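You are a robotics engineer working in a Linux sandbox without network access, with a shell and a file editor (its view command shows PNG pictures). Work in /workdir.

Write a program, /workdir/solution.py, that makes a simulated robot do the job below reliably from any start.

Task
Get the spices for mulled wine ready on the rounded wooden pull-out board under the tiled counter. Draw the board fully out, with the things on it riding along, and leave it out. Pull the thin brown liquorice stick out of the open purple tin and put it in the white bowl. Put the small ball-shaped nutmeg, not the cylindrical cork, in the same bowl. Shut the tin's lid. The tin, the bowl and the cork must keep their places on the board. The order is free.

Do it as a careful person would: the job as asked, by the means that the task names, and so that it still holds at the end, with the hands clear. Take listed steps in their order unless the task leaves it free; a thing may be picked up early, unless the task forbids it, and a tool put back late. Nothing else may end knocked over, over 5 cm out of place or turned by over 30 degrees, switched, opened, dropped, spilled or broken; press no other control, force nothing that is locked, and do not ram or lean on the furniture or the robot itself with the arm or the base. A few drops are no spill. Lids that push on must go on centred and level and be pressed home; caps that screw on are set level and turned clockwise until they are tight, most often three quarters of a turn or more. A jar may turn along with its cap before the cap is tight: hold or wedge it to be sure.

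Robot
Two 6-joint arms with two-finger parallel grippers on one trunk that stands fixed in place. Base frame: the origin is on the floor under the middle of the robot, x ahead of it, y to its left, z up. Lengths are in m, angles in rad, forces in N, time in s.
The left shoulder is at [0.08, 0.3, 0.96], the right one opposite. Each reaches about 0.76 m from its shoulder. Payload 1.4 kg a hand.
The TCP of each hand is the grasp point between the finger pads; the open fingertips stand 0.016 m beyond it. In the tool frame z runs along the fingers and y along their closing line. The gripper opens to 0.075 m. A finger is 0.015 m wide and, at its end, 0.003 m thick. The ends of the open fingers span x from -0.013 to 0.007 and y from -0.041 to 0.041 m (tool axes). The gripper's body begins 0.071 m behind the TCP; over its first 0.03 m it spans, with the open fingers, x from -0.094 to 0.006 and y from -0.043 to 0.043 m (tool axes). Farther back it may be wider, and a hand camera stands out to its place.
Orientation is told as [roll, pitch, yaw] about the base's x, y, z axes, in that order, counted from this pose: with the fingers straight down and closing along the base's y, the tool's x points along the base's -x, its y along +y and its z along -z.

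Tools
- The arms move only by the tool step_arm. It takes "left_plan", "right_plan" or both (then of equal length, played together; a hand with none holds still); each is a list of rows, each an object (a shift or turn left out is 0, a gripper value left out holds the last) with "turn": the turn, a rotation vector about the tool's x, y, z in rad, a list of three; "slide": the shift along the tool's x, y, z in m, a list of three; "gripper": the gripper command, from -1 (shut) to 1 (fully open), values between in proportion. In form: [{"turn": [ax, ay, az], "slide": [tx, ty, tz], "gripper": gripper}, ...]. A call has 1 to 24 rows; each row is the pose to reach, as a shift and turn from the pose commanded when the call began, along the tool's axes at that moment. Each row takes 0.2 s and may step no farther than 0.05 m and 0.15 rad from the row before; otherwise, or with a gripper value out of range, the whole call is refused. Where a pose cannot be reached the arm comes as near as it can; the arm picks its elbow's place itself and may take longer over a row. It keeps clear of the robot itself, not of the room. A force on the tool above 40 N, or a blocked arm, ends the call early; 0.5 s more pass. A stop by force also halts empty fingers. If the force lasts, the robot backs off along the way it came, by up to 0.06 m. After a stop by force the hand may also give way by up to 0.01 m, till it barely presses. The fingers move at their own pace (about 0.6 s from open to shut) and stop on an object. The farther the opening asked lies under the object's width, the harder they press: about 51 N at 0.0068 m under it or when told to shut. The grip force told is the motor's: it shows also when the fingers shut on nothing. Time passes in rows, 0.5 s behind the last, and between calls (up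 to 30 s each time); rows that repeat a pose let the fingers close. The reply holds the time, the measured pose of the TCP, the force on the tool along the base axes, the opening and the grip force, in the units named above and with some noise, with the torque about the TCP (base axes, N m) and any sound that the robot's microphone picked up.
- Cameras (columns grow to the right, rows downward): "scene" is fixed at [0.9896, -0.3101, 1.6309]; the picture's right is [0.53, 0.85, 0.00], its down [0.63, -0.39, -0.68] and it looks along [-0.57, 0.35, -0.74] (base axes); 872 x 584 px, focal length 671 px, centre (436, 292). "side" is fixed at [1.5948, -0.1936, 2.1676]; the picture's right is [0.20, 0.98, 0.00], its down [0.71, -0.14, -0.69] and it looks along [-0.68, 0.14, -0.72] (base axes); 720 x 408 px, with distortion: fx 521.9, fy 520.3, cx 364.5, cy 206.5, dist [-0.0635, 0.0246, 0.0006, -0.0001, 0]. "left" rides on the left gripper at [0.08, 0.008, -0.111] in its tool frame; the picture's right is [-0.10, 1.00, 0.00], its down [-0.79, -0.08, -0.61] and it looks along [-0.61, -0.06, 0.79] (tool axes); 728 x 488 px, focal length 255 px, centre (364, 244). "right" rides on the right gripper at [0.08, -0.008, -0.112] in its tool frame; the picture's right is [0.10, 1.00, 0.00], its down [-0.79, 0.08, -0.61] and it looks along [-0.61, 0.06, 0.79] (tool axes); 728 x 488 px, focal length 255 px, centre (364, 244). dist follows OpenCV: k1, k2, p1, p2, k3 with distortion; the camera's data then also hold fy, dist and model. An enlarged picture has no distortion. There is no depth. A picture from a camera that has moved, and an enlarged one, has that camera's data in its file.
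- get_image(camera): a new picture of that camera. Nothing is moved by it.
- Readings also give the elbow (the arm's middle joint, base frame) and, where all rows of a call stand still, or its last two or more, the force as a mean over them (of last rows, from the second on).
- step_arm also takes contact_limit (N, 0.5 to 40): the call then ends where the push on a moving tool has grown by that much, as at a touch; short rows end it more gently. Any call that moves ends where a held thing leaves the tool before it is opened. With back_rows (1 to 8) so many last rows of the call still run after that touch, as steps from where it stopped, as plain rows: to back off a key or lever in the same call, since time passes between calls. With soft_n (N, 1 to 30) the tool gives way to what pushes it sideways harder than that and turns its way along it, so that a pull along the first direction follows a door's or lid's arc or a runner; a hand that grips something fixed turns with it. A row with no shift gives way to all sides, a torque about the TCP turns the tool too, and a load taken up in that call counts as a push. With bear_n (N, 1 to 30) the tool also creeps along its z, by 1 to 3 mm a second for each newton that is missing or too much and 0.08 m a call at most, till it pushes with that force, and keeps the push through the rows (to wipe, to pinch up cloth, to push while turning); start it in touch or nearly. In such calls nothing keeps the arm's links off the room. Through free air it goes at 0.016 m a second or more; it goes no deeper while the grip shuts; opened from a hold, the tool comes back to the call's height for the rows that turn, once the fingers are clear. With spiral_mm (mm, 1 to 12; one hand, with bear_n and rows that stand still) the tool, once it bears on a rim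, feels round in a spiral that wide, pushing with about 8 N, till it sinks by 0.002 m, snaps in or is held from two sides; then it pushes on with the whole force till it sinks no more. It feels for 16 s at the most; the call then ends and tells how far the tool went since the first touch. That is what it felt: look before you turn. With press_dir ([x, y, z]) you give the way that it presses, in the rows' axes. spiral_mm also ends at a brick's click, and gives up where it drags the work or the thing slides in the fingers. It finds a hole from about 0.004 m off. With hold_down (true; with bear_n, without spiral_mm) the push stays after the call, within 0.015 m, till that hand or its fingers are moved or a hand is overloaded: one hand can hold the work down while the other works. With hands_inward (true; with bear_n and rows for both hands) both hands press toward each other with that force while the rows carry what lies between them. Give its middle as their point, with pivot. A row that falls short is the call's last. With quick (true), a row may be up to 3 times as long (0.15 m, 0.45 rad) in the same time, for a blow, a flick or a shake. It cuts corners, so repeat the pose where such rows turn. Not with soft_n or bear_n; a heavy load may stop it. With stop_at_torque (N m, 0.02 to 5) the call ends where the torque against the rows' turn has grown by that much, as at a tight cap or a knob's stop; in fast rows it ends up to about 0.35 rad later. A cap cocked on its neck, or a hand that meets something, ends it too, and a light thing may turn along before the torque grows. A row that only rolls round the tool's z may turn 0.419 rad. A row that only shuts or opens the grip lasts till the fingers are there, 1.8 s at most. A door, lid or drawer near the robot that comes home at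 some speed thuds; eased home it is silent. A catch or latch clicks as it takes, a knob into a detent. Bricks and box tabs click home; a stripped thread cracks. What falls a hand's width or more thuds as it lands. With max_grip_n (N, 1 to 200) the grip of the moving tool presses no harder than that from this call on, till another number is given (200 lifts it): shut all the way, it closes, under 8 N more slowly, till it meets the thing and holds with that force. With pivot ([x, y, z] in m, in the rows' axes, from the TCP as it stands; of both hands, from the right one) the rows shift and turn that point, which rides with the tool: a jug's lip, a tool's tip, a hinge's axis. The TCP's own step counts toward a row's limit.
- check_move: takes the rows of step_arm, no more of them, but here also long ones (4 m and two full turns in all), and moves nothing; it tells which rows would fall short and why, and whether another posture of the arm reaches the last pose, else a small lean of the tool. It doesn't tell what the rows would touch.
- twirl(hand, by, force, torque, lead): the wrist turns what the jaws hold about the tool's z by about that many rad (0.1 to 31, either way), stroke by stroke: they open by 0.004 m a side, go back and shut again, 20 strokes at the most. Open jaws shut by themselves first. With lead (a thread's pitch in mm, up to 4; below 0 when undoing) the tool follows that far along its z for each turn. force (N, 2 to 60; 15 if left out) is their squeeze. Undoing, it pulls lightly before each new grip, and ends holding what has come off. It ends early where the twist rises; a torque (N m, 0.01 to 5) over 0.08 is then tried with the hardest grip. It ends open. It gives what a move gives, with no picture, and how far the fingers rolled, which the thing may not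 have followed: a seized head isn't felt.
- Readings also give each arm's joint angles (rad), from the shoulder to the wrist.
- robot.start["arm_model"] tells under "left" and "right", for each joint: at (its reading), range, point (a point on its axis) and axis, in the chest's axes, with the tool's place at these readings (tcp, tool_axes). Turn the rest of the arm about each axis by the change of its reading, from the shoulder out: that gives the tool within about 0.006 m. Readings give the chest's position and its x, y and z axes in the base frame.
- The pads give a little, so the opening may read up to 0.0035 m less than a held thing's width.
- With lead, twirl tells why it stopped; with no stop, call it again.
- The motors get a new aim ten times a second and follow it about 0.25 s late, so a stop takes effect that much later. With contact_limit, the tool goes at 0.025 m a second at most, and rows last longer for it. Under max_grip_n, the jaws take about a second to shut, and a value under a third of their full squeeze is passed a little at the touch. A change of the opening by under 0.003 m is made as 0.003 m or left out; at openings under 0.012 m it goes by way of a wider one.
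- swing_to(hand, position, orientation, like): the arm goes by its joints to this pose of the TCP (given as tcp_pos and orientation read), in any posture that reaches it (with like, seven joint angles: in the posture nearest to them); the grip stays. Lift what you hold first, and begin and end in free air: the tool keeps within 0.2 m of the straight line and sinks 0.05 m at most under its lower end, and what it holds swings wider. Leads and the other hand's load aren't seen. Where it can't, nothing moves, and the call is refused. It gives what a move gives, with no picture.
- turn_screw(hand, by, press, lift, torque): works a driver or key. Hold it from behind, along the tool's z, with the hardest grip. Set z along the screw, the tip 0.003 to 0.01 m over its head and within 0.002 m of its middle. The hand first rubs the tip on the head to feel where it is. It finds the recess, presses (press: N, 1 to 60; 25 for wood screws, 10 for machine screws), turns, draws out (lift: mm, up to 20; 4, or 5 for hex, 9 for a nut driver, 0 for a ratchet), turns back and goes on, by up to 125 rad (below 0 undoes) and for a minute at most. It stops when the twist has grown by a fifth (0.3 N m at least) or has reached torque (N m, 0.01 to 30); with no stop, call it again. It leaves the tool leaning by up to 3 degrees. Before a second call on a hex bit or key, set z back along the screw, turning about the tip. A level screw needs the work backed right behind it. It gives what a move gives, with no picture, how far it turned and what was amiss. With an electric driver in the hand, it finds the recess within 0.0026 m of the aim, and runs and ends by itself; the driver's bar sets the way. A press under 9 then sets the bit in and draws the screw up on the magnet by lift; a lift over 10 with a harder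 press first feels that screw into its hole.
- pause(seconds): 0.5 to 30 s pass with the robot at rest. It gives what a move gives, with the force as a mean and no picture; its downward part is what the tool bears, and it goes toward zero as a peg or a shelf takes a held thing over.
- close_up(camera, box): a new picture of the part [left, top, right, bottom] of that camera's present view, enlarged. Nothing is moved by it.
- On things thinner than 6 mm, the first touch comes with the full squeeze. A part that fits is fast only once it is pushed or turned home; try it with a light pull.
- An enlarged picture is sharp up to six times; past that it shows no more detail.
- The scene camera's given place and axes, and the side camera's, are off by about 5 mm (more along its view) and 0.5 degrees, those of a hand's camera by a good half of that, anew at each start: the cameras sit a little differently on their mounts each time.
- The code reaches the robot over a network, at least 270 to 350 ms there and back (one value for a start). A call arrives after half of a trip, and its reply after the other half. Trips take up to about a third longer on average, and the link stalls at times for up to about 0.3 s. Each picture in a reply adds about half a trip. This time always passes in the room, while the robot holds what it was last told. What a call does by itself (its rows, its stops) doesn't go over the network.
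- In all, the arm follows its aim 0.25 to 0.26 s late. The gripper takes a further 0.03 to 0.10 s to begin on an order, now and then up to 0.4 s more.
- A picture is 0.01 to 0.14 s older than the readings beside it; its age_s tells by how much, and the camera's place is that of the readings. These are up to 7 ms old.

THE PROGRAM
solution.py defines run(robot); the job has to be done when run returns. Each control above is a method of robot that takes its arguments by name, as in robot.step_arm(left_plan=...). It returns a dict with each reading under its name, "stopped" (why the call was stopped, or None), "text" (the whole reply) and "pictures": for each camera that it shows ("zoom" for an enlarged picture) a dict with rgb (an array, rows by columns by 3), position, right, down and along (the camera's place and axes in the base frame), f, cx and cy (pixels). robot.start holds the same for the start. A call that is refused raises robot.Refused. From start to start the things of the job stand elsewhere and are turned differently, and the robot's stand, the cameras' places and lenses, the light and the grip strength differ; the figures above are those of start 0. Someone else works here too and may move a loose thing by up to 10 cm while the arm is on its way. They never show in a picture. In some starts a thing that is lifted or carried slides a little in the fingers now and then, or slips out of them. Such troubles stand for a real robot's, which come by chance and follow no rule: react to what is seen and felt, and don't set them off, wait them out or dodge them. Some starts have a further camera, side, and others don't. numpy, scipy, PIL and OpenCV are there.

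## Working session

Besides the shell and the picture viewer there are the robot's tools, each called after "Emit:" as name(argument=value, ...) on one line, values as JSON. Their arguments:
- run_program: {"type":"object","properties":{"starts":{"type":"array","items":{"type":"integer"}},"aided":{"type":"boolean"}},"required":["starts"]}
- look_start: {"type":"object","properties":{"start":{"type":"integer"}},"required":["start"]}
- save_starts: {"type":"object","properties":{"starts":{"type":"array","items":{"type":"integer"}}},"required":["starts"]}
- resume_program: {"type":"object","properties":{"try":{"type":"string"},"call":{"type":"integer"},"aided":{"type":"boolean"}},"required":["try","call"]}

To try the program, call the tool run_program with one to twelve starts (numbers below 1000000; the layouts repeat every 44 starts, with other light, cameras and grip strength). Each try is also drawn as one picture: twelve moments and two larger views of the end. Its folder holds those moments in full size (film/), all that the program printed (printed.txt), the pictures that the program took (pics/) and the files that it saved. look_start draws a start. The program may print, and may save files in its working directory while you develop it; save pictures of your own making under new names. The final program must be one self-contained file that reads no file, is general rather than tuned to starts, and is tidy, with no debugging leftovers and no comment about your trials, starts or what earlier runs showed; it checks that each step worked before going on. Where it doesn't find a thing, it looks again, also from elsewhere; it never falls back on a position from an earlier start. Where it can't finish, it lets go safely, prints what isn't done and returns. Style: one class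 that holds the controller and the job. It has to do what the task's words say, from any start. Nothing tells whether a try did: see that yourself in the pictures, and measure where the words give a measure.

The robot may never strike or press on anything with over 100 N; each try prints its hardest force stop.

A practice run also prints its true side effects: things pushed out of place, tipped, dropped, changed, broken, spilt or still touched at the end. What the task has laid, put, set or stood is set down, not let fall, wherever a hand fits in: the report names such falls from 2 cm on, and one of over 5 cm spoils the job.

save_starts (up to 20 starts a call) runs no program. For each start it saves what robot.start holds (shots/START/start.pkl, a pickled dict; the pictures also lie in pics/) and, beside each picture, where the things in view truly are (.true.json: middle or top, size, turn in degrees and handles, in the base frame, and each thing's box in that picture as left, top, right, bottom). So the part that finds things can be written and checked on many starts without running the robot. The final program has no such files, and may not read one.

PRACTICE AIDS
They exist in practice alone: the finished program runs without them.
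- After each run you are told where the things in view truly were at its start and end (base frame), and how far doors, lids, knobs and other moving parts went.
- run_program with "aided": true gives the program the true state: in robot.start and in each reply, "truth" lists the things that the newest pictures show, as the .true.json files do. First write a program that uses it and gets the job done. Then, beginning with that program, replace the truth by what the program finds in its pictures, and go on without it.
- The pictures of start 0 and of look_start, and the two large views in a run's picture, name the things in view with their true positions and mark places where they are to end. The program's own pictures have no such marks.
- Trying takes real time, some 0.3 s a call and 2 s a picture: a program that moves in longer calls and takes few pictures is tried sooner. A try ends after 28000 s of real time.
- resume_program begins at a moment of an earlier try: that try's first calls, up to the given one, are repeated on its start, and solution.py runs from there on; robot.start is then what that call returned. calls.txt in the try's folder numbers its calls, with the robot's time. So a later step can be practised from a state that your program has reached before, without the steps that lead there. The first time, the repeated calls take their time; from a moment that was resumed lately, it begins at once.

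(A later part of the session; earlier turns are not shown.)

View /workdir/dev/m0.png

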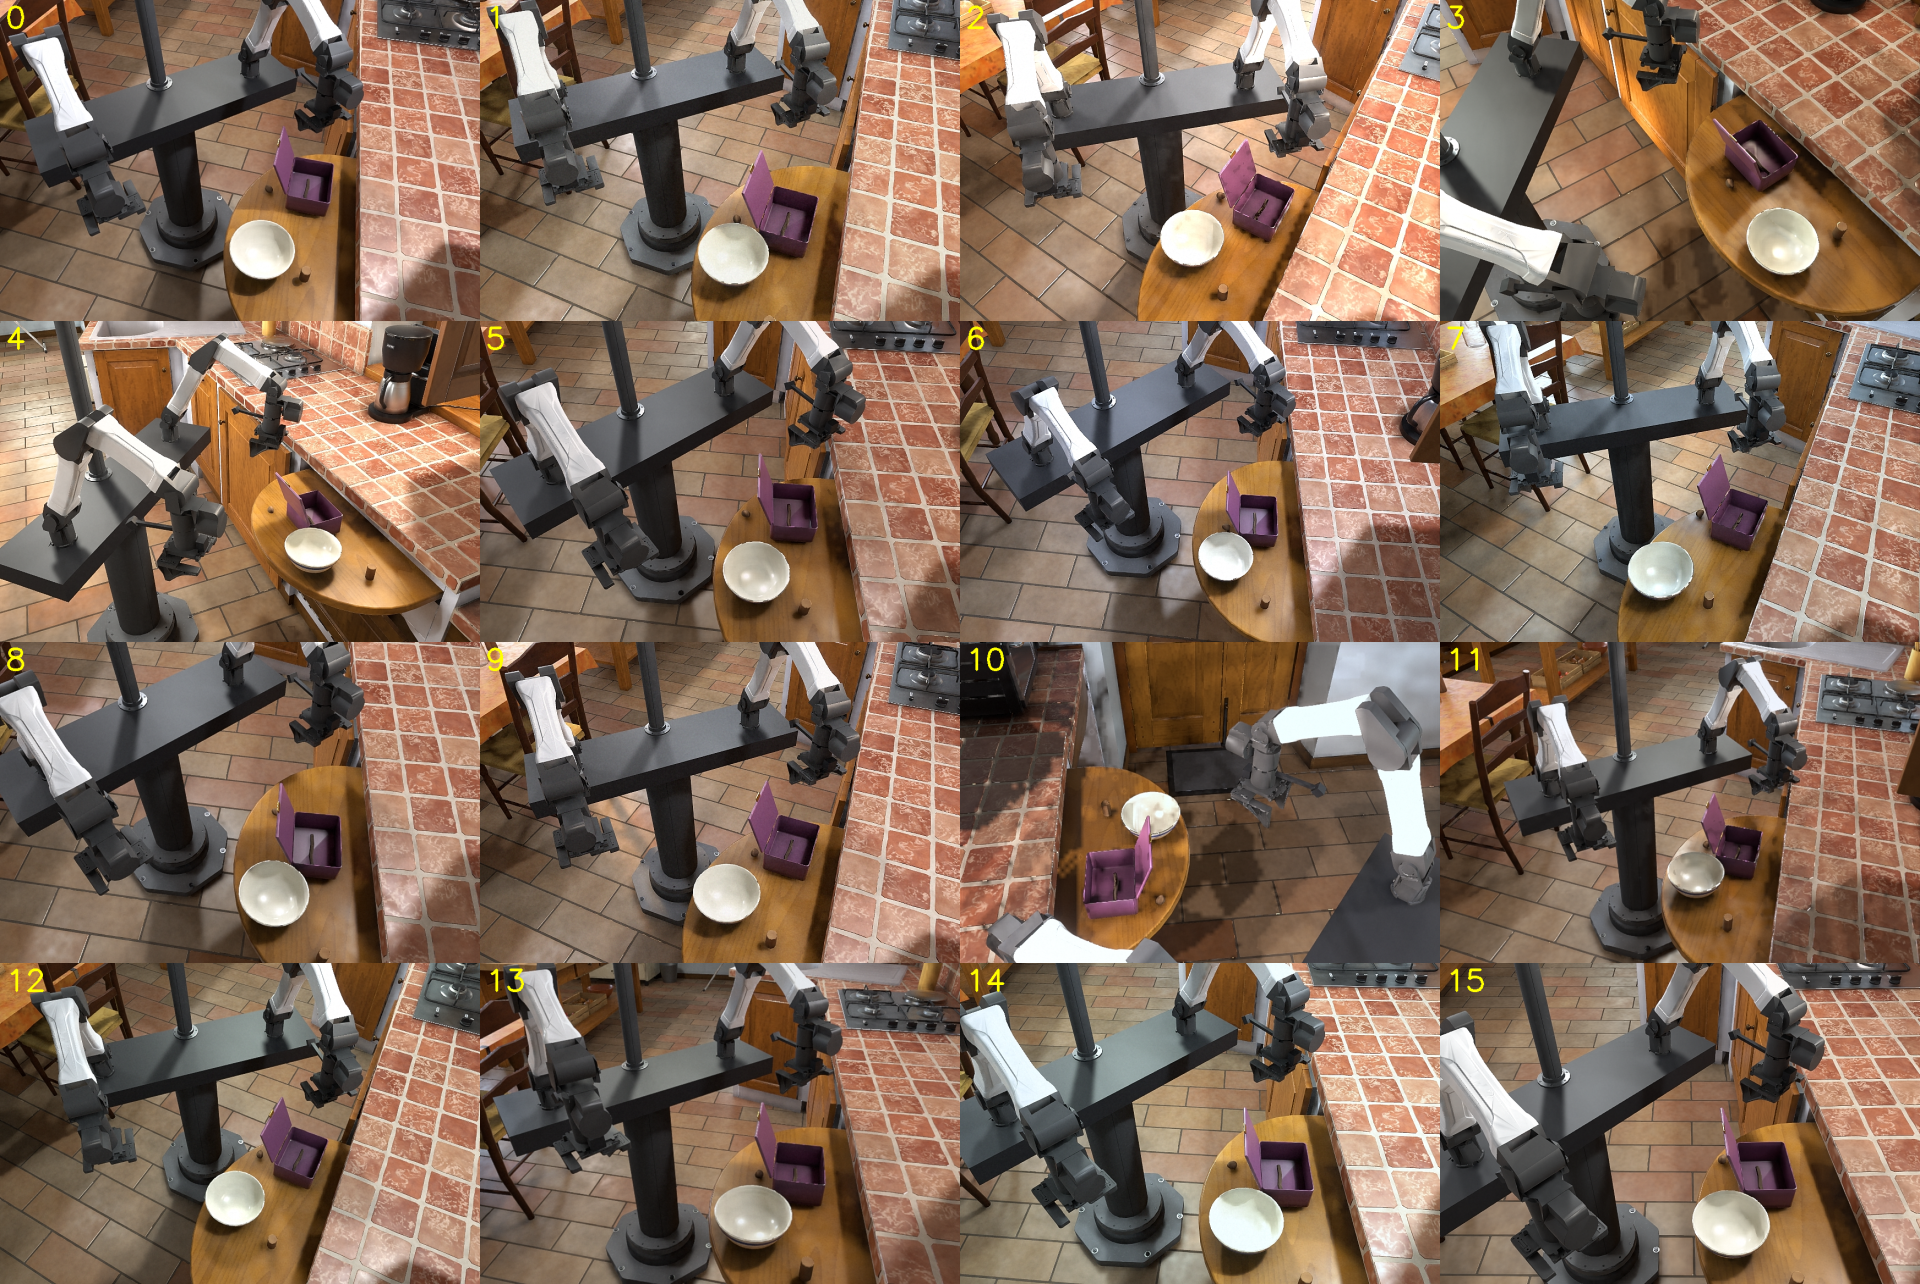

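View /workdir/dev/m1.png

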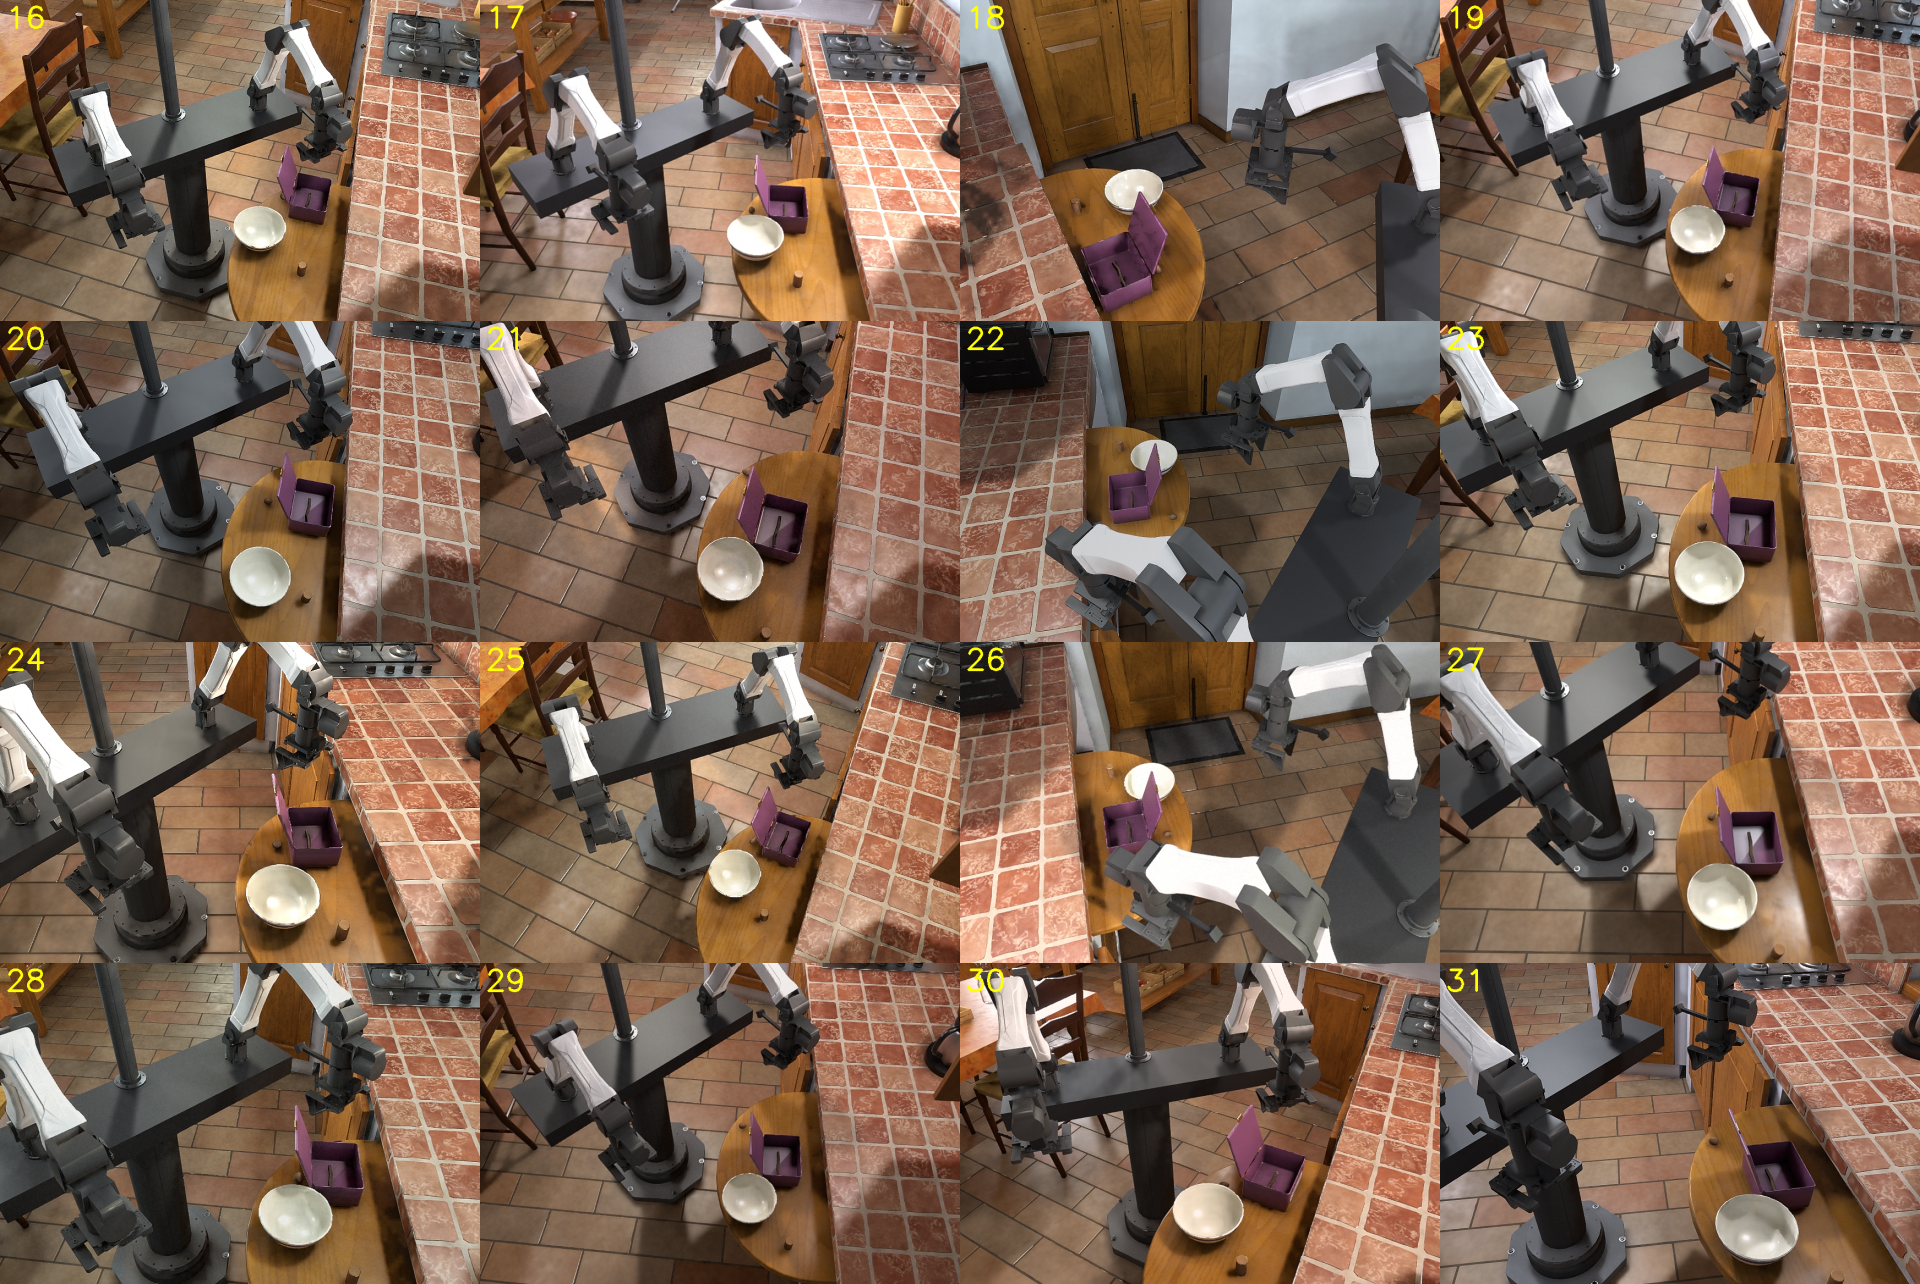

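```bash
cd /workdir; cat > dev/tab2.py <<'E'
import json,pickle,glob,numpy as np
np.set_printoptions(precision=3,suppress=True,linewidth=200)
U=np.array([-1,-1,0])/2**.5; V=np.array([1,-1,0])/2**.5
for s in range(32):
    T={}
    for f in sorted(glob.glob(f'shots/{s}/pics/*.true.json')):
        for t in json.load(open(f))['things']: T[t['name']]=t
    h=np.array(T['pull-out board']['handles'][0])
    def r(n):
        if n not in T: return None
        p=np.array(T[n]['centre'])-h; return np.array([p@U,p@V])
    print(s,'handle',h[:2],np.array([h@U,h@V]),'tin',r('sweet tin'),'bowl',r('soup bowl'),'nut',r('nutmeg'),'nut-tin',r('nutmeg')-r('sweet tin'),T['nutmeg']['yaw'],'cork',r('cork'),'stick-tin',r('liquorice root')-r('sweet tin'))
E
python3 dev/tab2.py
python3 - <<'E'
import cv2,numpy as np
a=cv2.imread('/workdir/shots/4/pics/000_scene.png'); b=cv2.imread('/workdir/shots/2/pics/000_scene.png')
cv2.imwrite('/workdir/dev/a.png',cv2.resize(a[200:584,400:872],None,fx=3,fy=3,interpolation=cv2.INTER_CUBIC))
cv2.imwrite('/workdir/dev/b.png',cv2.resize(b[220:584,300:700],None,fx=3,fy=3,interpolation=cv2.INTER_CUBIC))
E
```

```text
0 handle [ 0.529 -0.055] [-0.335  0.413] tin [-0.185 -0.147] bowl [-0.098  0.082] nut [-0.077 -0.129] nut-tin [0.108 0.018] -161.0 cork None stick-tin [0.006 0.   ]
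1 handle [ 0.6   -0.055] [-0.385  0.463] tin [-0.185 -0.07 ] bowl [-0.095  0.069] nut [-0.064 -0.05 ] nut-tin [0.12 0.02] -13.0 cork None stick-tin [ 0.005 -0.001]
2 handle [ 0.529 -0.055] [-0.335  0.413] tin [-0.185 -0.168] bowl [-0.085  0.016] nut [-0.066 -0.16 ] nut-tin [0.118 0.008] 59.0 cork [-0.205  0.082] stick-tin [ 0.005 -0.001]
3 handle [ 0.635 -0.091] [-0.385  0.513] tin [-0.215 -0.113] bowl [-0.1    0.091] nut [-0.117 -0.102] nut-tin [0.098 0.011] -57.0 cork None stick-tin [ 0.004 -0.   ]
4 handle [ 0.564 -0.091] [-0.334  0.463] tin [-0.185 -0.048] bowl [-0.096  0.092] nut [-0.095 -0.151] nut-tin [ 0.09  -0.103] 130.0 cork None stick-tin [0.004 0.   ]
5 handle [ 0.529 -0.126] [-0.285  0.463] tin [-0.185 -0.16 ] bowl [-0.095  0.03 ] nut [-0.066 -0.163] nut-tin [ 0.119 -0.003] 19.0 cork [-0.205  0.091] stick-tin [ 0.005 -0.001]
6 handle [ 0.564 -0.091] [-0.334  0.463] tin [-0.186 -0.04 ] bowl [-0.095  0.1  ] nut [-0.095 -0.025] nut-tin [0.091 0.015] -123.0 cork None stick-tin [0.006 0.   ]
7 handle [ 0.635 -0.091] [-0.385  0.513] tin [-0.185 -0.194] bowl [-0.084  0.053] nut [-0.075 -0.187] nut-tin [0.11  0.007] 109.0 cork None stick-tin [ 0.005 -0.001]
8 handle [ 0.529 -0.055] [-0.335  0.413] tin [-0.185 -0.03 ] bowl [-0.095  0.11 ] nut [-0.088 -0.132] nut-tin [ 0.098 -0.102] -132.0 cork None stick-tin [ 0.006 -0.   ]
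9 handle [ 0.564 -0.091] [-0.334  0.463] tin [-0.186 -0.173] bowl [-0.085  0.024] nut [-0.099 -0.14 ] nut-tin [0.087 0.033] -46.0 cork None stick-tin [0.006 0.   ]
10 handle [ 0.564 -0.161] [-0.285  0.513] tin [-0.185 -0.14 ] bowl [-0.087  0.045] nut [-0.081 -0.184] nut-tin [ 0.105 -0.044] 95.0 cork [-0.205  0.11 ] stick-tin [0.005 0.001]
11 handle [ 0.494 -0.091] [-0.285  0.414] tin [-0.185 -0.078] bowl [-0.095  0.062] nut [-0.082 -0.107] nut-tin [ 0.103 -0.03 ] 128.0 cork [-0.205  0.173] stick-tin [0.006 0.   ]
12 handle [ 0.564 -0.091] [-0.334  0.463] tin [-0.185 -0.192] bowl [-0.081  0.007] nut [-0.074 -0.167] nut-tin [0.112 0.025] 158.0 cork None stick-tin [0.004 0.   ]
13 handle [ 0.564 -0.091] [-0.334  0.463] tin [-0.185 -0.061] bowl [-0.1    0.104] nut [-0.097 -0.069] nut-tin [ 0.088 -0.008] -57.0 cork None stick-tin [ 0.005 -0.001]
14 handle [ 0.564 -0.091] [-0.334  0.463] tin [-0.185 -0.082] bowl [-0.095  0.057] nut [-0.069 -0.122] nut-tin [ 0.116 -0.04 ] -103.0 cork None stick-tin [0.004 0.   ]
15 handle [ 0.529 -0.055] [-0.335  0.413] tin [-0.151 -0.113] bowl [-0.062  0.027] nut [-0.069 -0.183] nut-tin [ 0.083 -0.07 ] 109.0 cork [-0.172  0.136] stick-tin [0.004 0.   ]
16 handle [ 0.529 -0.055] [-0.335  0.413] tin [-0.185 -0.2  ] bowl [-0.066 -0.03 ] nut [-0.1   -0.206] nut-tin [ 0.084 -0.006] -168.0 cork [-0.204  0.05 ] stick-tin [0.004 0.   ]
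17 handle [ 0.6   -0.055] [-0.385  0.463] tin [-0.147 -0.113] bowl [-0.058  0.027] nut [-0.046 -0.124] nut-tin [ 0.101 -0.011] -45.0 cork None stick-tin [0.004 0.   ]
18 handle [ 0.635 -0.232] [-0.285  0.613] tin [-0.227 -0.112] bowl [-0.104  0.088] nut [-0.142 -0.132] nut-tin [ 0.085 -0.02 ] -29.0 cork None stick-tin [ 0.005 -0.001]
19 handle [ 0.564 -0.091] [-0.334  0.463] tin [-0.186 -0.07 ] bowl [-0.095  0.07 ] nut [-0.124 -0.183] nut-tin [ 0.062 -0.113] -26.0 cork None stick-tin [0.006 0.   ]
20 handle [ 0.529 -0.055] [-0.335  0.413] tin [-0.22  -0.112] bowl [-0.118  0.122] nut [-0.097 -0.121] nut-tin [ 0.123 -0.008] 54.0 cork None stick-tin [ 0.005 -0.001]
21 handle [ 0.6   -0.055] [-0.385  0.463] tin [-0.185 -0.035] bowl [-0.095  0.105] nut [-0.065 -0.187] nut-tin [ 0.12  -0.152] -117.0 cork None stick-tin [ 0.005 -0.001]
22 handle [ 0.564 -0.161] [-0.285  0.513] tin [-0.185 -0.078] bowl [-0.095  0.062] nut [-0.066 -0.155] nut-tin [ 0.12  -0.077] -136.0 cork None stick-tin [0.006 0.   ]
23 handle [ 0.635 -0.091] [-0.385  0.513] tin [-0.185 -0.049] bowl [-0.095  0.091] nut [-0.069 -0.061] nut-tin [ 0.116 -0.011] 83.0 cork None stick-tin [0.005 0.001]
24 handle [ 0.564 -0.091] [-0.334  0.463] tin [-0.185 -0.144] bowl [-0.093  0.04 ] nut [-0.101 -0.144] nut-tin [0.084 0.001] -97.0 cork None stick-tin [ 0.004 -0.   ]
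25 handle [ 0.6   -0.055] [-0.385  0.463] tin [-0.185 -0.18 ] bowl [-0.086 -0.002] nut [-0.088 -0.149] nut-tin [0.096 0.031] 119.0 cork None stick-tin [0.005 0.001]
26 handle [ 0.6   -0.055] [-0.385  0.463] tin [-0.185 -0.066] bowl [-0.095  0.075] nut [-0.078 -0.091] nut-tin [ 0.107 -0.025] -132.0 cork None stick-tin [0.005 0.001]
27 handle [ 0.6   -0.126] [-0.335  0.513] tin [-0.185 -0.021] bowl [-0.095  0.119] nut [-0.091 -0.115] nut-tin [ 0.095 -0.093] 109.0 cork None stick-tin [ 0.006 -0.   ]
28 handle [ 0.529 -0.055] [-0.335  0.413] tin [-0.185 -0.164] bowl [-0.095 -0.024] nut [-0.104 -0.166] nut-tin [ 0.081 -0.002] 132.0 cork [-0.205  0.086] stick-tin [0.006 0.   ]
29 handle [ 0.564 -0.091] [-0.334  0.463] tin [-0.185 -0.021] bowl [-0.096  0.119] nut [-0.069 -0.156] nut-tin [ 0.117 -0.135] 62.0 cork None stick-tin [ 0.004 -0.   ]
30 handle [ 0.6   -0.055] [-0.385  0.463] tin [-0.185 -0.182] bowl [-0.098  0.   ] nut [-0.081 -0.123] nut-tin [0.104 0.059] 72.0 cork None stick-tin [0.005 0.001]
31 handle [ 0.635 -0.091] [-0.385  0.513] tin [-0.186 -0.03 ] bowl [-0.095  0.11 ] nut [-0.086 -0.186] nut-tin [ 0.1   -0.156] -149.0 cork None stick-tin [ 0.006 -0.   ]
```

View /workdir/dev/a.png

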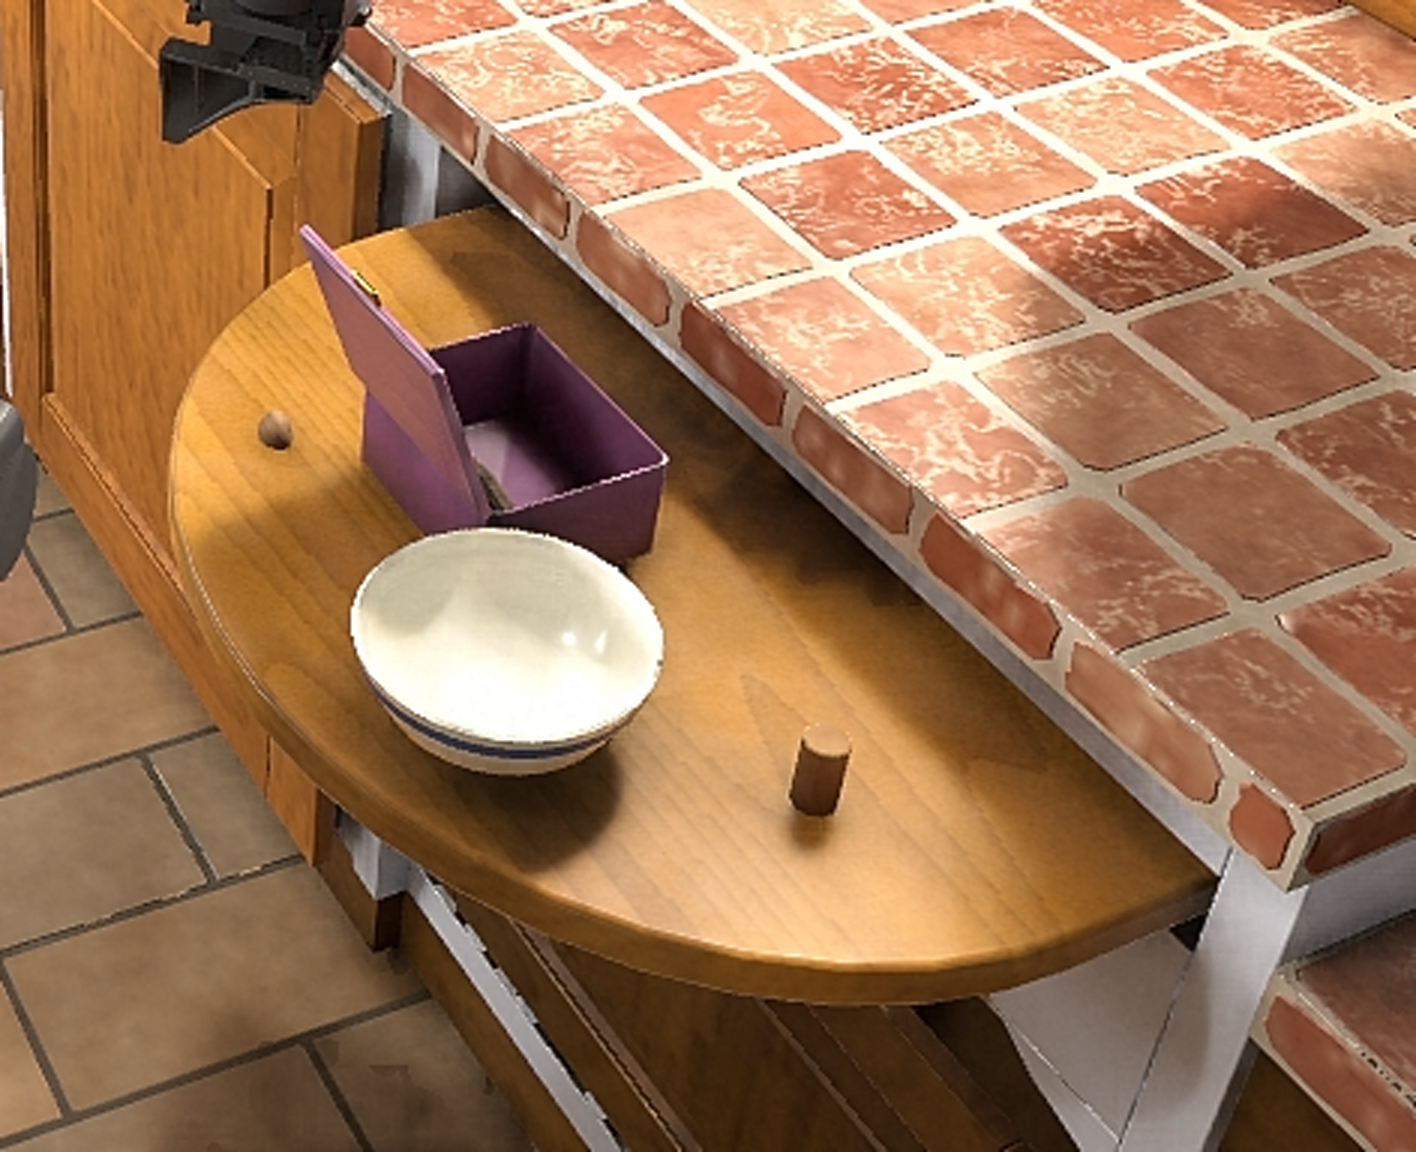

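View /workdir/dev/b.png

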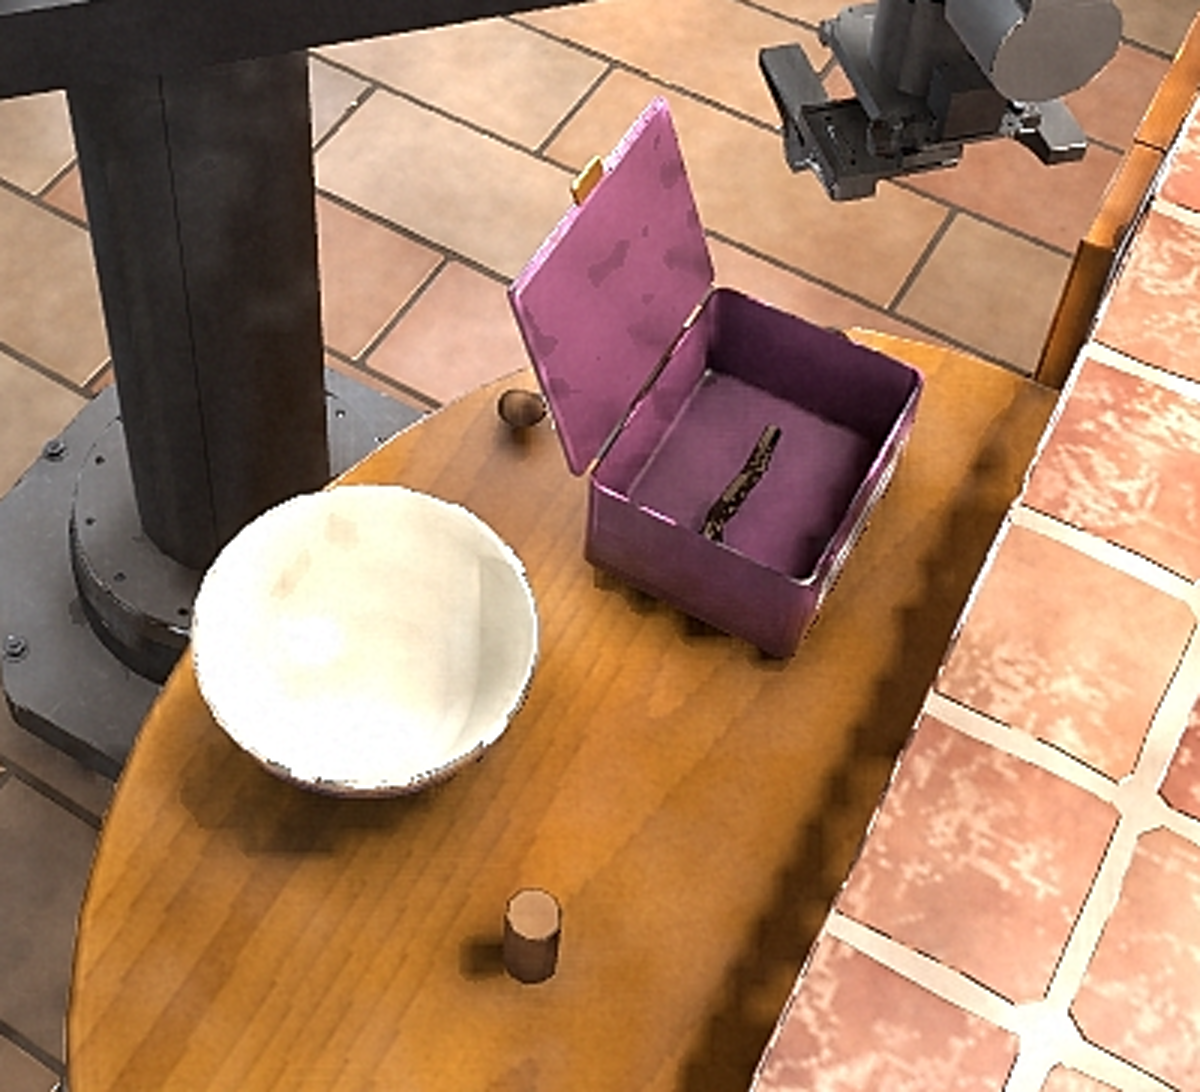

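```bash
cd /workdir; cat > dev/kin.py <<'E'
import pickle,numpy as np
from scipy.spatial.transform import Rotation as Rot
from scipy.optimize import least_squares
np.set_printoptions(precision=3,suppress=True,linewidth=200)
S=pickle.load(open('/workdir/shots/0/start.pkl','rb'))
CH=np.array([0,0,.96])
D0=np.diag([-1.,1,-1])
def rv(v): return Rot.from_rotvec(v).as_matrix()
IDX=[0,1,3,4,5,6]
def fk(h,q,M=None,pts=False):
    m=(M or S['arm_model'])[h]
    R=np.eye(3);t=np.zeros(3);P=[]
    for k,i in enumerate(IDX):
        p=np.array(m['point'][i]);a=np.array(m['axis'][i]);a=a/np.linalg.norm(a)
        P.append(R@p+t+CH)
        r=rv(a*(q[k]-m['at'][i]))
        t=t+R@(p-r@p);R=R@r
    A=np.array(m['tool_axes']).T
    out=(R@np.array(m['tcp'])+t+CH,R@A)
    return out+(np.array(P),) if pts else out
def lim(h): 
    r=np.array(S['arm_model'][h]['range'])[IDX]; return r[:,0],r[:,1]
def ik(h,p,R,q0=None):
    lo,hi=lim(h)
    if q0 is None:q0=np.array(S['arm_model'][h]['at'])[IDX]
    def f(q):
        pp,RR=fk(h,q); return np.r_[pp-p,0.2*Rot.from_matrix(R.T@RR).as_rotvec()]
    s=least_squares(f,np.clip(q0,lo+1e-4,hi-1e-4),bounds=(lo,hi))
    return s.x,np.linalg.norm(s.fun),np.minimum(s.x-lo,hi-s.x).min()
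def frame(z,x):
    z=np.array(z,float);z/=np.linalg.norm(z);x=np.array(x,float);x-=z*(x@z);x/=np.linalg.norm(x)
    return np.stack([x,np.cross(z,x),z],1)
U=np.array([-1,-1,0])/2**.5; V=np.array([1,-1,0])/2**.5; Z=np.array([0,0,1.])
E
cat > dev/k1.py <<'E'
from kin import *
print('board pinch: approach heading (deg from +x), camera side; v offset')
for h in ['right']:
  for H in [(0.494,-0.091),(0.635,-0.232),(0.635,-0.091),(0.529,-0.055),(0.564,-0.161)]:
    for head in [45,25,5]:
      for side in [1,-1]:
        z=np.array([np.cos(np.radians(head)),np.sin(np.radians(head)),0]);x=side*np.cross(Z,z)
        R=frame(z,x);q=None;o=[]
        for d in [0,0.15,0.22]:
            q,e,m=ik(h,np.r_[H,0.786]+U*(d-0.02),R,q);o.append(f'{q} e{e:.3f}')
        print(h,H,head,side,*o)
E
cd dev; python3 k1.py
```

```text
board pinch: approach heading (deg from +x), camera side; v offset
right (0.494, -0.091) 45 1 [ 0.194  1.184  2.026 -1.536  0.952  1.508] e0.020 [-0.163  1.001  2.475 -1.536  0.547  1.254] e0.046 [-0.427  1.031  2.608 -1.536  0.293  1.062] e0.039
right (0.494, -0.091) 45 -1 [ 0.416  1.066  2.225 -1.536  1.185 -1.627] e0.038 [-0.025  0.87   2.722 -1.536  0.626 -1.931] e0.073 [-0.329  0.911  2.852 -1.536  0.329 -2.059] e0.068
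right (0.494, -0.091) 25 1 [ 0.331  1.083  2.187 -1.536  1.439  1.54 ] e0.037 [-0.056  0.834  2.658 -1.536  0.975  1.343] e0.076 [-0.419  0.873  2.773 -1.536  0.574  1.12 ] e0.077
right (0.494, -0.091) 25 -1 [ 0.62   1.094  2.169 -1.536  1.784 -1.53 ] e0.035 [ 0.509  0.721  2.769 -1.536  1.687 -1.492] e0.087 [ 0.164  0.533  3.04  -1.536  1.246 -1.652] e0.106
right (0.494, -0.091) 5 1 [ 0.538  1.073  2.219 -1.536  2.044  1.643] e0.037 [ 0.383  0.713  2.797 -1.536  1.91   1.656] e0.088 [-0.006  0.542  3.014 -1.536  1.431  1.458] e0.105
right (0.494, -0.091) 5 -1 [ 0.743  1.202  1.996 -1.536  2.251 -1.511] e0.016 [ 0.777  0.906  2.584 -1.536  2.364 -1.292] e0.065 [ 0.85   0.826  2.809 -1.536  2.483 -1.152] e0.084
right (0.635, -0.232) 45 1 [-0.132  1.463  1.28  -1.171  0.654  1.571] e0.000 [-0.411  1.324  1.725 -1.478  0.375  1.571] e0.000 [-0.569  1.295  1.83  -1.536  0.216  1.554] e0.001
right (0.635, -0.232) 45 -1 [-0.01   1.335  1.683 -1.447  0.775 -1.571] e0.000 [-0.33   1.164  2.121 -1.536  0.435 -1.73 ] e0.016 [-0.524  1.143  2.234 -1.536  0.243 -1.831] e0.014
right (0.635, -0.232) 25 1 [-0.061  1.361  1.589 -1.379  1.073  1.571] e0.000 [-0.371  1.205  2.    -1.536  0.742  1.497] e0.015 [-0.554  1.162  2.107 -1.536  0.554  1.432] e0.019
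right (0.635, -0.232) 25 -1 [ 0.123  1.313  1.772 -1.514  1.257 -1.571] e0.000 [-0.198  1.057  2.267 -1.536  0.898 -1.693] e0.038 [-0.426  1.016  2.4   -1.536  0.644 -1.804] e0.043
right (0.635, -0.232) 5 1 [ 0.056  1.319  1.747 -1.495  1.539  1.571] e0.000 [-0.27   1.084  2.194 -1.536  1.171  1.497] e0.037 [-0.481  1.032  2.309 -1.536  0.94   1.426] e0.044
right (0.635, -0.232) 5 -1 [ 0.26   1.326  1.716 -1.471  1.743 -1.571] e0.000 [ 0.024  1.021  2.29  -1.536  1.521 -1.567] e0.046 [-0.185  0.907  2.487 -1.536  1.279 -1.627] e0.062
right (0.635, -0.091) 45 1 [ 0.147  1.466  1.272 -1.166  0.932  1.571] e0.000 [-0.082  1.258  1.897 -1.536  0.694  1.533] e0.007 [-0.235  1.17   2.093 -1.536  0.526  1.435] e0.017
right (0.635, -0.091) 45 -1 [ 0.301  1.366  1.57  -1.365  1.086 -1.571] e0.000 [ 0.071  1.102  2.191 -1.536  0.823 -1.689] e0.031 [-0.116  1.025  2.393 -1.536  0.606 -1.814] e0.041
right (0.635, -0.091) 25 1 [ 0.242  1.383  1.515 -1.327  1.377  1.571] e0.000 [ 0.005  1.135  2.108 -1.536  1.104  1.505] e0.028 [-0.169  1.04   2.299 -1.536  0.905  1.422] e0.043
right (0.635, -0.091) 25 -1 [ 0.43   1.367  1.566 -1.362  1.565 -1.571] e0.000 [ 0.269  1.052  2.24  -1.536  1.406 -1.588] e0.041 [ 0.113  0.908  2.49  -1.536  1.22  -1.644] e0.062
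right (0.635, -0.091) 5 1 [ 0.368  1.361  1.588 -1.378  1.852  1.571] e0.000 [ 0.177  1.055  2.234 -1.536  1.65   1.573] e0.041 [ 0.011  0.92   2.458 -1.536  1.459  1.521] e0.061
right (0.635, -0.091) 5 -1 [ 0.542  1.421  1.397 -1.248  2.025 -1.571] e0.000 [ 0.453  1.12   2.131 -1.536  1.972 -1.509] e0.031 [ 0.388  0.961  2.405 -1.536  1.929 -1.467] e0.056
right (0.529, -0.055) 45 1 [ 0.271  1.292  1.827 -1.536  1.053  1.564] e0.003 [-0.014  1.032  2.351 -1.536  0.706  1.357] e0.042 [-0.229  0.999  2.52  -1.536  0.479  1.205] e0.046
right (0.529, -0.055) 45 -1 [ 0.474  1.19   2.006 -1.536  1.256 -1.594] e0.019 [ 0.2    0.877  2.592 -1.536  0.908 -1.762] e0.067 [-0.141  0.905  2.76  -1.536  0.487 -2.036] e0.073
right (0.529, -0.055) 25 1 [ 0.397  1.204  1.978 -1.536  1.521  1.563] e0.017 [ 0.122  0.887  2.531 -1.536  1.185  1.438] e0.067 [-0.141  0.826  2.7   -1.536  0.876  1.293] e0.078
right (0.529, -0.055) 25 -1 [ 0.635  1.226  1.941 -1.536  1.782 -1.556] e0.014 [ 0.572  0.849  2.576 -1.536  1.756 -1.49 ] e0.071 [ 0.472  0.665  2.847 -1.536  1.642 -1.501] e0.093
right (0.529, -0.055) 5 1 [ 0.564  1.199  1.994 -1.536  2.056  1.607] e0.017 [ 0.469  0.837  2.615 -1.536  1.999  1.679] e0.072 [ 0.33   0.659  2.868 -1.536  1.847  1.632] e0.093
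right (0.529, -0.055) 5 -1 [ 0.744  1.317  1.757 -1.502  2.227 -1.571] e0.000 [ 0.761  0.992  2.405 -1.536  2.32  -1.368] e0.050 [ 0.793  0.878  2.651 -1.536  2.392 -1.257] e0.071
right (0.564, -0.161) 45 1 [ 0.01   1.323  1.729 -1.481  0.796  1.571] e0.000 [-0.309  1.145  2.162 -1.536  0.45   1.388] e0.019 [-0.508  1.125  2.281 -1.536  0.257  1.28 ] e0.017
right (0.564, -0.161) 45 -1 [ 0.171  1.193  2.01  -1.536  0.943 -1.624] e0.018 [-0.212  1.014  2.462 -1.536  0.5   -1.883] e0.043 [-0.468  1.048  2.578 -1.536  0.247 -2.059] e0.034
right (0.564, -0.161) 25 1 [ 0.105  1.228  1.94  -1.536  1.224  1.548] e0.013 [-0.255  1.014  2.365 -1.536  0.809  1.378] e0.046 [-0.496  0.997  2.478 -1.536  0.561  1.257] e0.047
right (0.564, -0.161) 25 -1 [ 0.341  1.171  2.035 -1.536  1.482 -1.574] e0.023 [ 0.014  0.862  2.581 -1.536  1.097 -1.691] e0.068 [-0.347  0.86   2.724 -1.536  0.655 -1.915] e0.074
right (0.564, -0.161) 5 1 [ 0.26   1.168  2.041 -1.536  1.741  1.582] e0.023 [-0.084  0.875  2.537 -1.536  1.347  1.483] e0.068 [-0.382  0.828  2.661 -1.536  1.     1.351] e0.077
right (0.564, -0.161) 5 -1 [ 0.487  1.243  1.915 -1.536  1.984 -1.549] e0.011 [ 0.351  0.894  2.514 -1.536  1.898 -1.458] e0.066 [ 0.189  0.728  2.76  -1.536  1.722 -1.481] e0.087
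```

```bash
cd /workdir; cat > solution.py <<'E'
import numpy as np, pickle, cv2, os, time
from scipy.spatial.transform import Rotation as Rot
np.set_printoptions(precision=4,suppress=True,linewidth=200)
D0=np.diag([-1.,1,-1])
U=np.array([-1,-1,0])/2**.5; V=np.array([1,-1,0])/2**.5; Z=np.array([0,0,1.])
def frame(z,x):
    z=np.array(z,float);z/=np.linalg.norm(z);x=np.array(x,float);x-=z*(x@z);x/=np.linalg.norm(x)
    return np.stack([x,np.cross(z,x),z],1)
class J:
    def __init__(s,r): s.r=r; s.s=r.start; s.n=0
    def pose(s,h): return np.array(s.s[h+'_tcp_pos']),Rot.from_euler('xyz',s.s[h+'_orientation']).as_matrix()@D0
    def go(s,h,p,R,g=None,step=.03,**kw):
        p0,R0=s.pose(h); d=R0.T@(p-p0); w=Rot.from_matrix(R0.T@R).as_rotvec()
        n=int(max(1,np.ceil(np.linalg.norm(d)/step),np.ceil(np.linalg.norm(w)/.12)))
        rows=[dict(slide=list(d*k/n),turn=list(w*k/n)) for k in range(1,n+1)]
        if g is not None:
            for r in rows:r['gripper']=g
        s.s=s.r.step_arm(**{h+'_plan':rows},**kw)
        p1,R1=s.pose(h)
        print('go',h,p,'err',p1-p,Rot.from_matrix(R1@R.T).as_rotvec(),s.s['stopped'],'F',s.s[h+'_force'],'t',s.s['time_s'],list(s.s.get('pictures',{})))
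    def zoom(s,cam,p,half):
        c=s.r.start['pictures'][cam]; d=p-c['position']; z=d@c['along']
        u=c['cx']+c['f']*(d@c['right'])/z; v=c['cy']+c['f']*(d@c['down'])/z; k=c['f']*half/z
        o=s.r.close_up(camera=cam,box=[int(u-k*1.4),int(v-k),int(u+k*1.4),int(v+k)]); s.keep(o); return o
    def keep(s,o):
        o=dict(o); o['last']={k:v for k,v in s.s.items() if k!='pictures'}
        pickle.dump(o,open(f'o{s.n:03d}.pkl','wb')); s.n+=1
def run(robot):
    j=J(robot); print(os.getcwd(),os.path.exists('/workdir/dev/kin.py'))
    print(robot.start.get('truth'))
    c=robot.start['pictures']['scene']
    P=np.array([.42,-.25,1.02])
    j.go('right',P,D0); print(j.s['text']); print(j.s.keys())
    a=np.array([-.574,.355,0])
    j.go('right',P,frame(-Z,np.cross(Z,a)))
    o=j.zoom('scene',P+[0,0,.08],.13); print(o['text'],o.keys(),{k:v for k,v in o['pictures']['zoom'].items() if k!='rgb'},o['pictures']['zoom']['rgb'].shape)
    o=robot.get_image(camera='right'); print(o['text'],o.keys()); j.keep(o)
    # side on to the scene camera
    al=c['along']; rt=c['right']
    j.go('right',P,frame(-Z,-a))
    j.zoom('scene',P+[0,0,.08],.13)
    P=np.array([.55,-.15,1.1])
    j.go('right',P,frame(rt,-c['down']*0+np.cross(al,rt)*-1)) if False else None
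    j.go('right',P,D0)
    j.go('right',P,frame([1,1,0],[0,0,1]) if False else frame([1,1,-.1],[0,0,-1]))
    j.zoom('scene',P-[.05,.05,0],.13)
    j.go('right',P,frame([1,1,-.1],[-1,1,0]))
    j.zoom('scene',P-[.05,.05,0],.13)
    j.go('right',P,frame([1,1,-.1],[-1,1,0]),g=-1)
    j.zoom('scene',P-[.05,.05,0],.13)
    o=robot.get_image(camera='right'); j.keep(o)
    o=robot.close_up(camera='right',box=[280,160,450,280]); j.keep(o)
    print(robot.check_move(right_plan=[dict(slide=[0,0,.5])])['text'])
    print(robot.check_move(right_plan=[dict(slide=[0,0,.05])]))
E
```

```text
(no output)
```

Emit:
run_program(starts=[0], aided=true)

```text
start 0: the program ran to its end; ended at 23 s after 17 calls; force stops 0; side effects: none; picture: runs/004_start0/film.png
truly, at the start (base frame, m): pull-out board middle [0.799, 0.215, 0.786], slid to 0.05 (shut 0.0, open 0.2); liquorice root middle [0.552, 0.176, 0.809], turned -45.0 degrees; soup bowl middle [0.656, -0.044, 0.83], turned -140.0 degrees; nutmeg middle [0.492, 0.091, 0.809], turned -161.0 degrees; sweet tin lid middle [0.501, 0.125, 0.918], turned to 110.0 degrees (shut 0.0, open 110.0); sweet tin middle [0.556, 0.18, 0.832], turned 135.0 degrees
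truly, at the end (base frame, m): pull-out board middle [0.799, 0.215, 0.786], slid to 0.05 (shut 0.0, open 0.2); liquorice root middle [0.552, 0.176, 0.809], turned -45.0 degrees; soup bowl middle [0.656, -0.044, 0.83], turned -140.0 degrees; nutmeg middle [0.492, 0.091, 0.809], turned -161.0 degrees; sweet tin lid middle [0.501, 0.125, 0.918], turned to 110.0 degrees (shut 0.0, open 110.0); sweet tin middle [0.556, 0.18, 0.832], turned 135.0 degrees; cork middle [0.747, 0.017, 0.821], turned -45.0 degrees
truly, parts that move: pull-out board slides from 0 (shut) to 200 (open) mm: 50 at the start, 50 to 50 on the way, 50 at the end; sweet tin lid turns from 0 (shut) to 110 (open) degrees: 110 at the start, 110 to 110 on the way, 110 at the end
  1.02] err [-0.0053 -0.0076 -0.0194] [ 0.0092 -0.0063 -0.8549] None F [0.9, -1.3, 1.0] t 3.0 []
2.47 times; it has an f, cx and cy of its own dict_keys(['stopped', 'text', '2.47 times; it has an f, cx and cy of its own', 'truth', 'pictures']) {'position': array([ 0.9896, -0.3101,  1.6309]), 'right': array([0.5257, 0.8507, 0.    ]), 'down': array([ 0.6276, -0.3878, -0.675 ]), 'along': array([-0.5742,  0.3548, -0.7378]), 'f': 1660.1, 'cx': 995.3, 'cy': 344.0, 'age_s': 0.105} (584, 872, 3)
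taken dict_keys(['stopped', 'text', 'taken', 'truth', 'pictures'])
go right [ 0.42 -0.25  1.02] err [ 0.0022  0.0026 -0.0048] [-0.0067  0.003  -0.2857] None F [4.0, 1.4, 1.3] t 8.6 []
go right [ 0.55 -0.15  1.1 ] err [-0.1249 -0.0955 -0.0779] [-0.0116 -0.0065  2.189 ] None F [-3.6, -1.9, -2.1] t 10.3 []
go right [ 0.55 -0.15  1.1 ] err [ 0.0039 -0.0004 -0.0031] [-0.0066  0.0064 -0.0054] None F [6.1, 1.0, 2.6] t 14.6 []
go right [ 0.55 -0.15  1.1 ] err [-0.0011  0.0024  0.0057] [-0.0023 -0.0133  0.0004] None F [3.7, -0.4, 1.4] t 18.6 []
go right [ 0.55 -0.15  1.1 ] err [-0.001  -0.0002  0.0018] [ 0.0013 -0.0013 -0.0016] None F [-0.7, 0.2, 1.2] t 20.6 []
right hand would fall short: row 1 (row 1: the arm is stretched; short by 0.265 m and 0.0 rad; no clear posture reaches the last pose from here)
{'stopped': None, 'text': 'every row is in reach', 'every row is in reach': '', 'truth': [{'name': 'pull-out board', 'centre': [0.799, 0.215, 0.786], 'handles': [[0.529, -0.055, 0.786]], 'moves': 'slides', 'axis': [-0.71, -0.71, 0.0], 'now': 0.05, 'shut_open': [0.0, 0.2]}, {'name': 'liquorice root', 'centre': [0.552, 0.176, 0.809], 'size': [0.085, 0.01, 0.01], 'yaw': -45.0, 'tilt': 0, 'foot_top_z': [0.804, 0.814]}, {'name': 'soup bowl', 'centre': [0.656, -0.044, 0.83], 'size': [0.15, 0.143, 0.061], 'yaw': -140.0, 'tilt': 0, 'foot_top_z': [0.8, 0.861]}, {'name': 'nutmeg', 'centre': [0.492, 0.091, 0.809], 'size': [0.026, 0.02, 0.019], 'yaw': -161.0, 'tilt': 14, 'foot_top_z': [0.797, 0.822]}, {'name': 'sweet tin lid', 'centre': [0.501, 0.125, 0.918], 'handles': [[0.487, 0.11, 0.975]], 'moves': 'turns', 'axis': [0.71, -0.71, 0.0], 'pivot': [0.516, 0.14, 0.866], 'now': 110.0, 'shut_open': [0.0, 110.0]}, {'name': 'sweet tin', 'centre': [0.556, 0.18, 0.832], 'size': [0.14, 0.11, 0.064],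 'yaw': 135.0, 'tilt': 0, 'foot_top_z': [0.8, 0.864]}, {'name': 'cork', 'centre': [0.747, 0.017, 0.821], 'size': [0.023, 0.023, 0.042], 'yaw': -45.0, 'tilt': 0, 'foot_top_z': [0.8, 0.842]}], 'pictures': {}}
```

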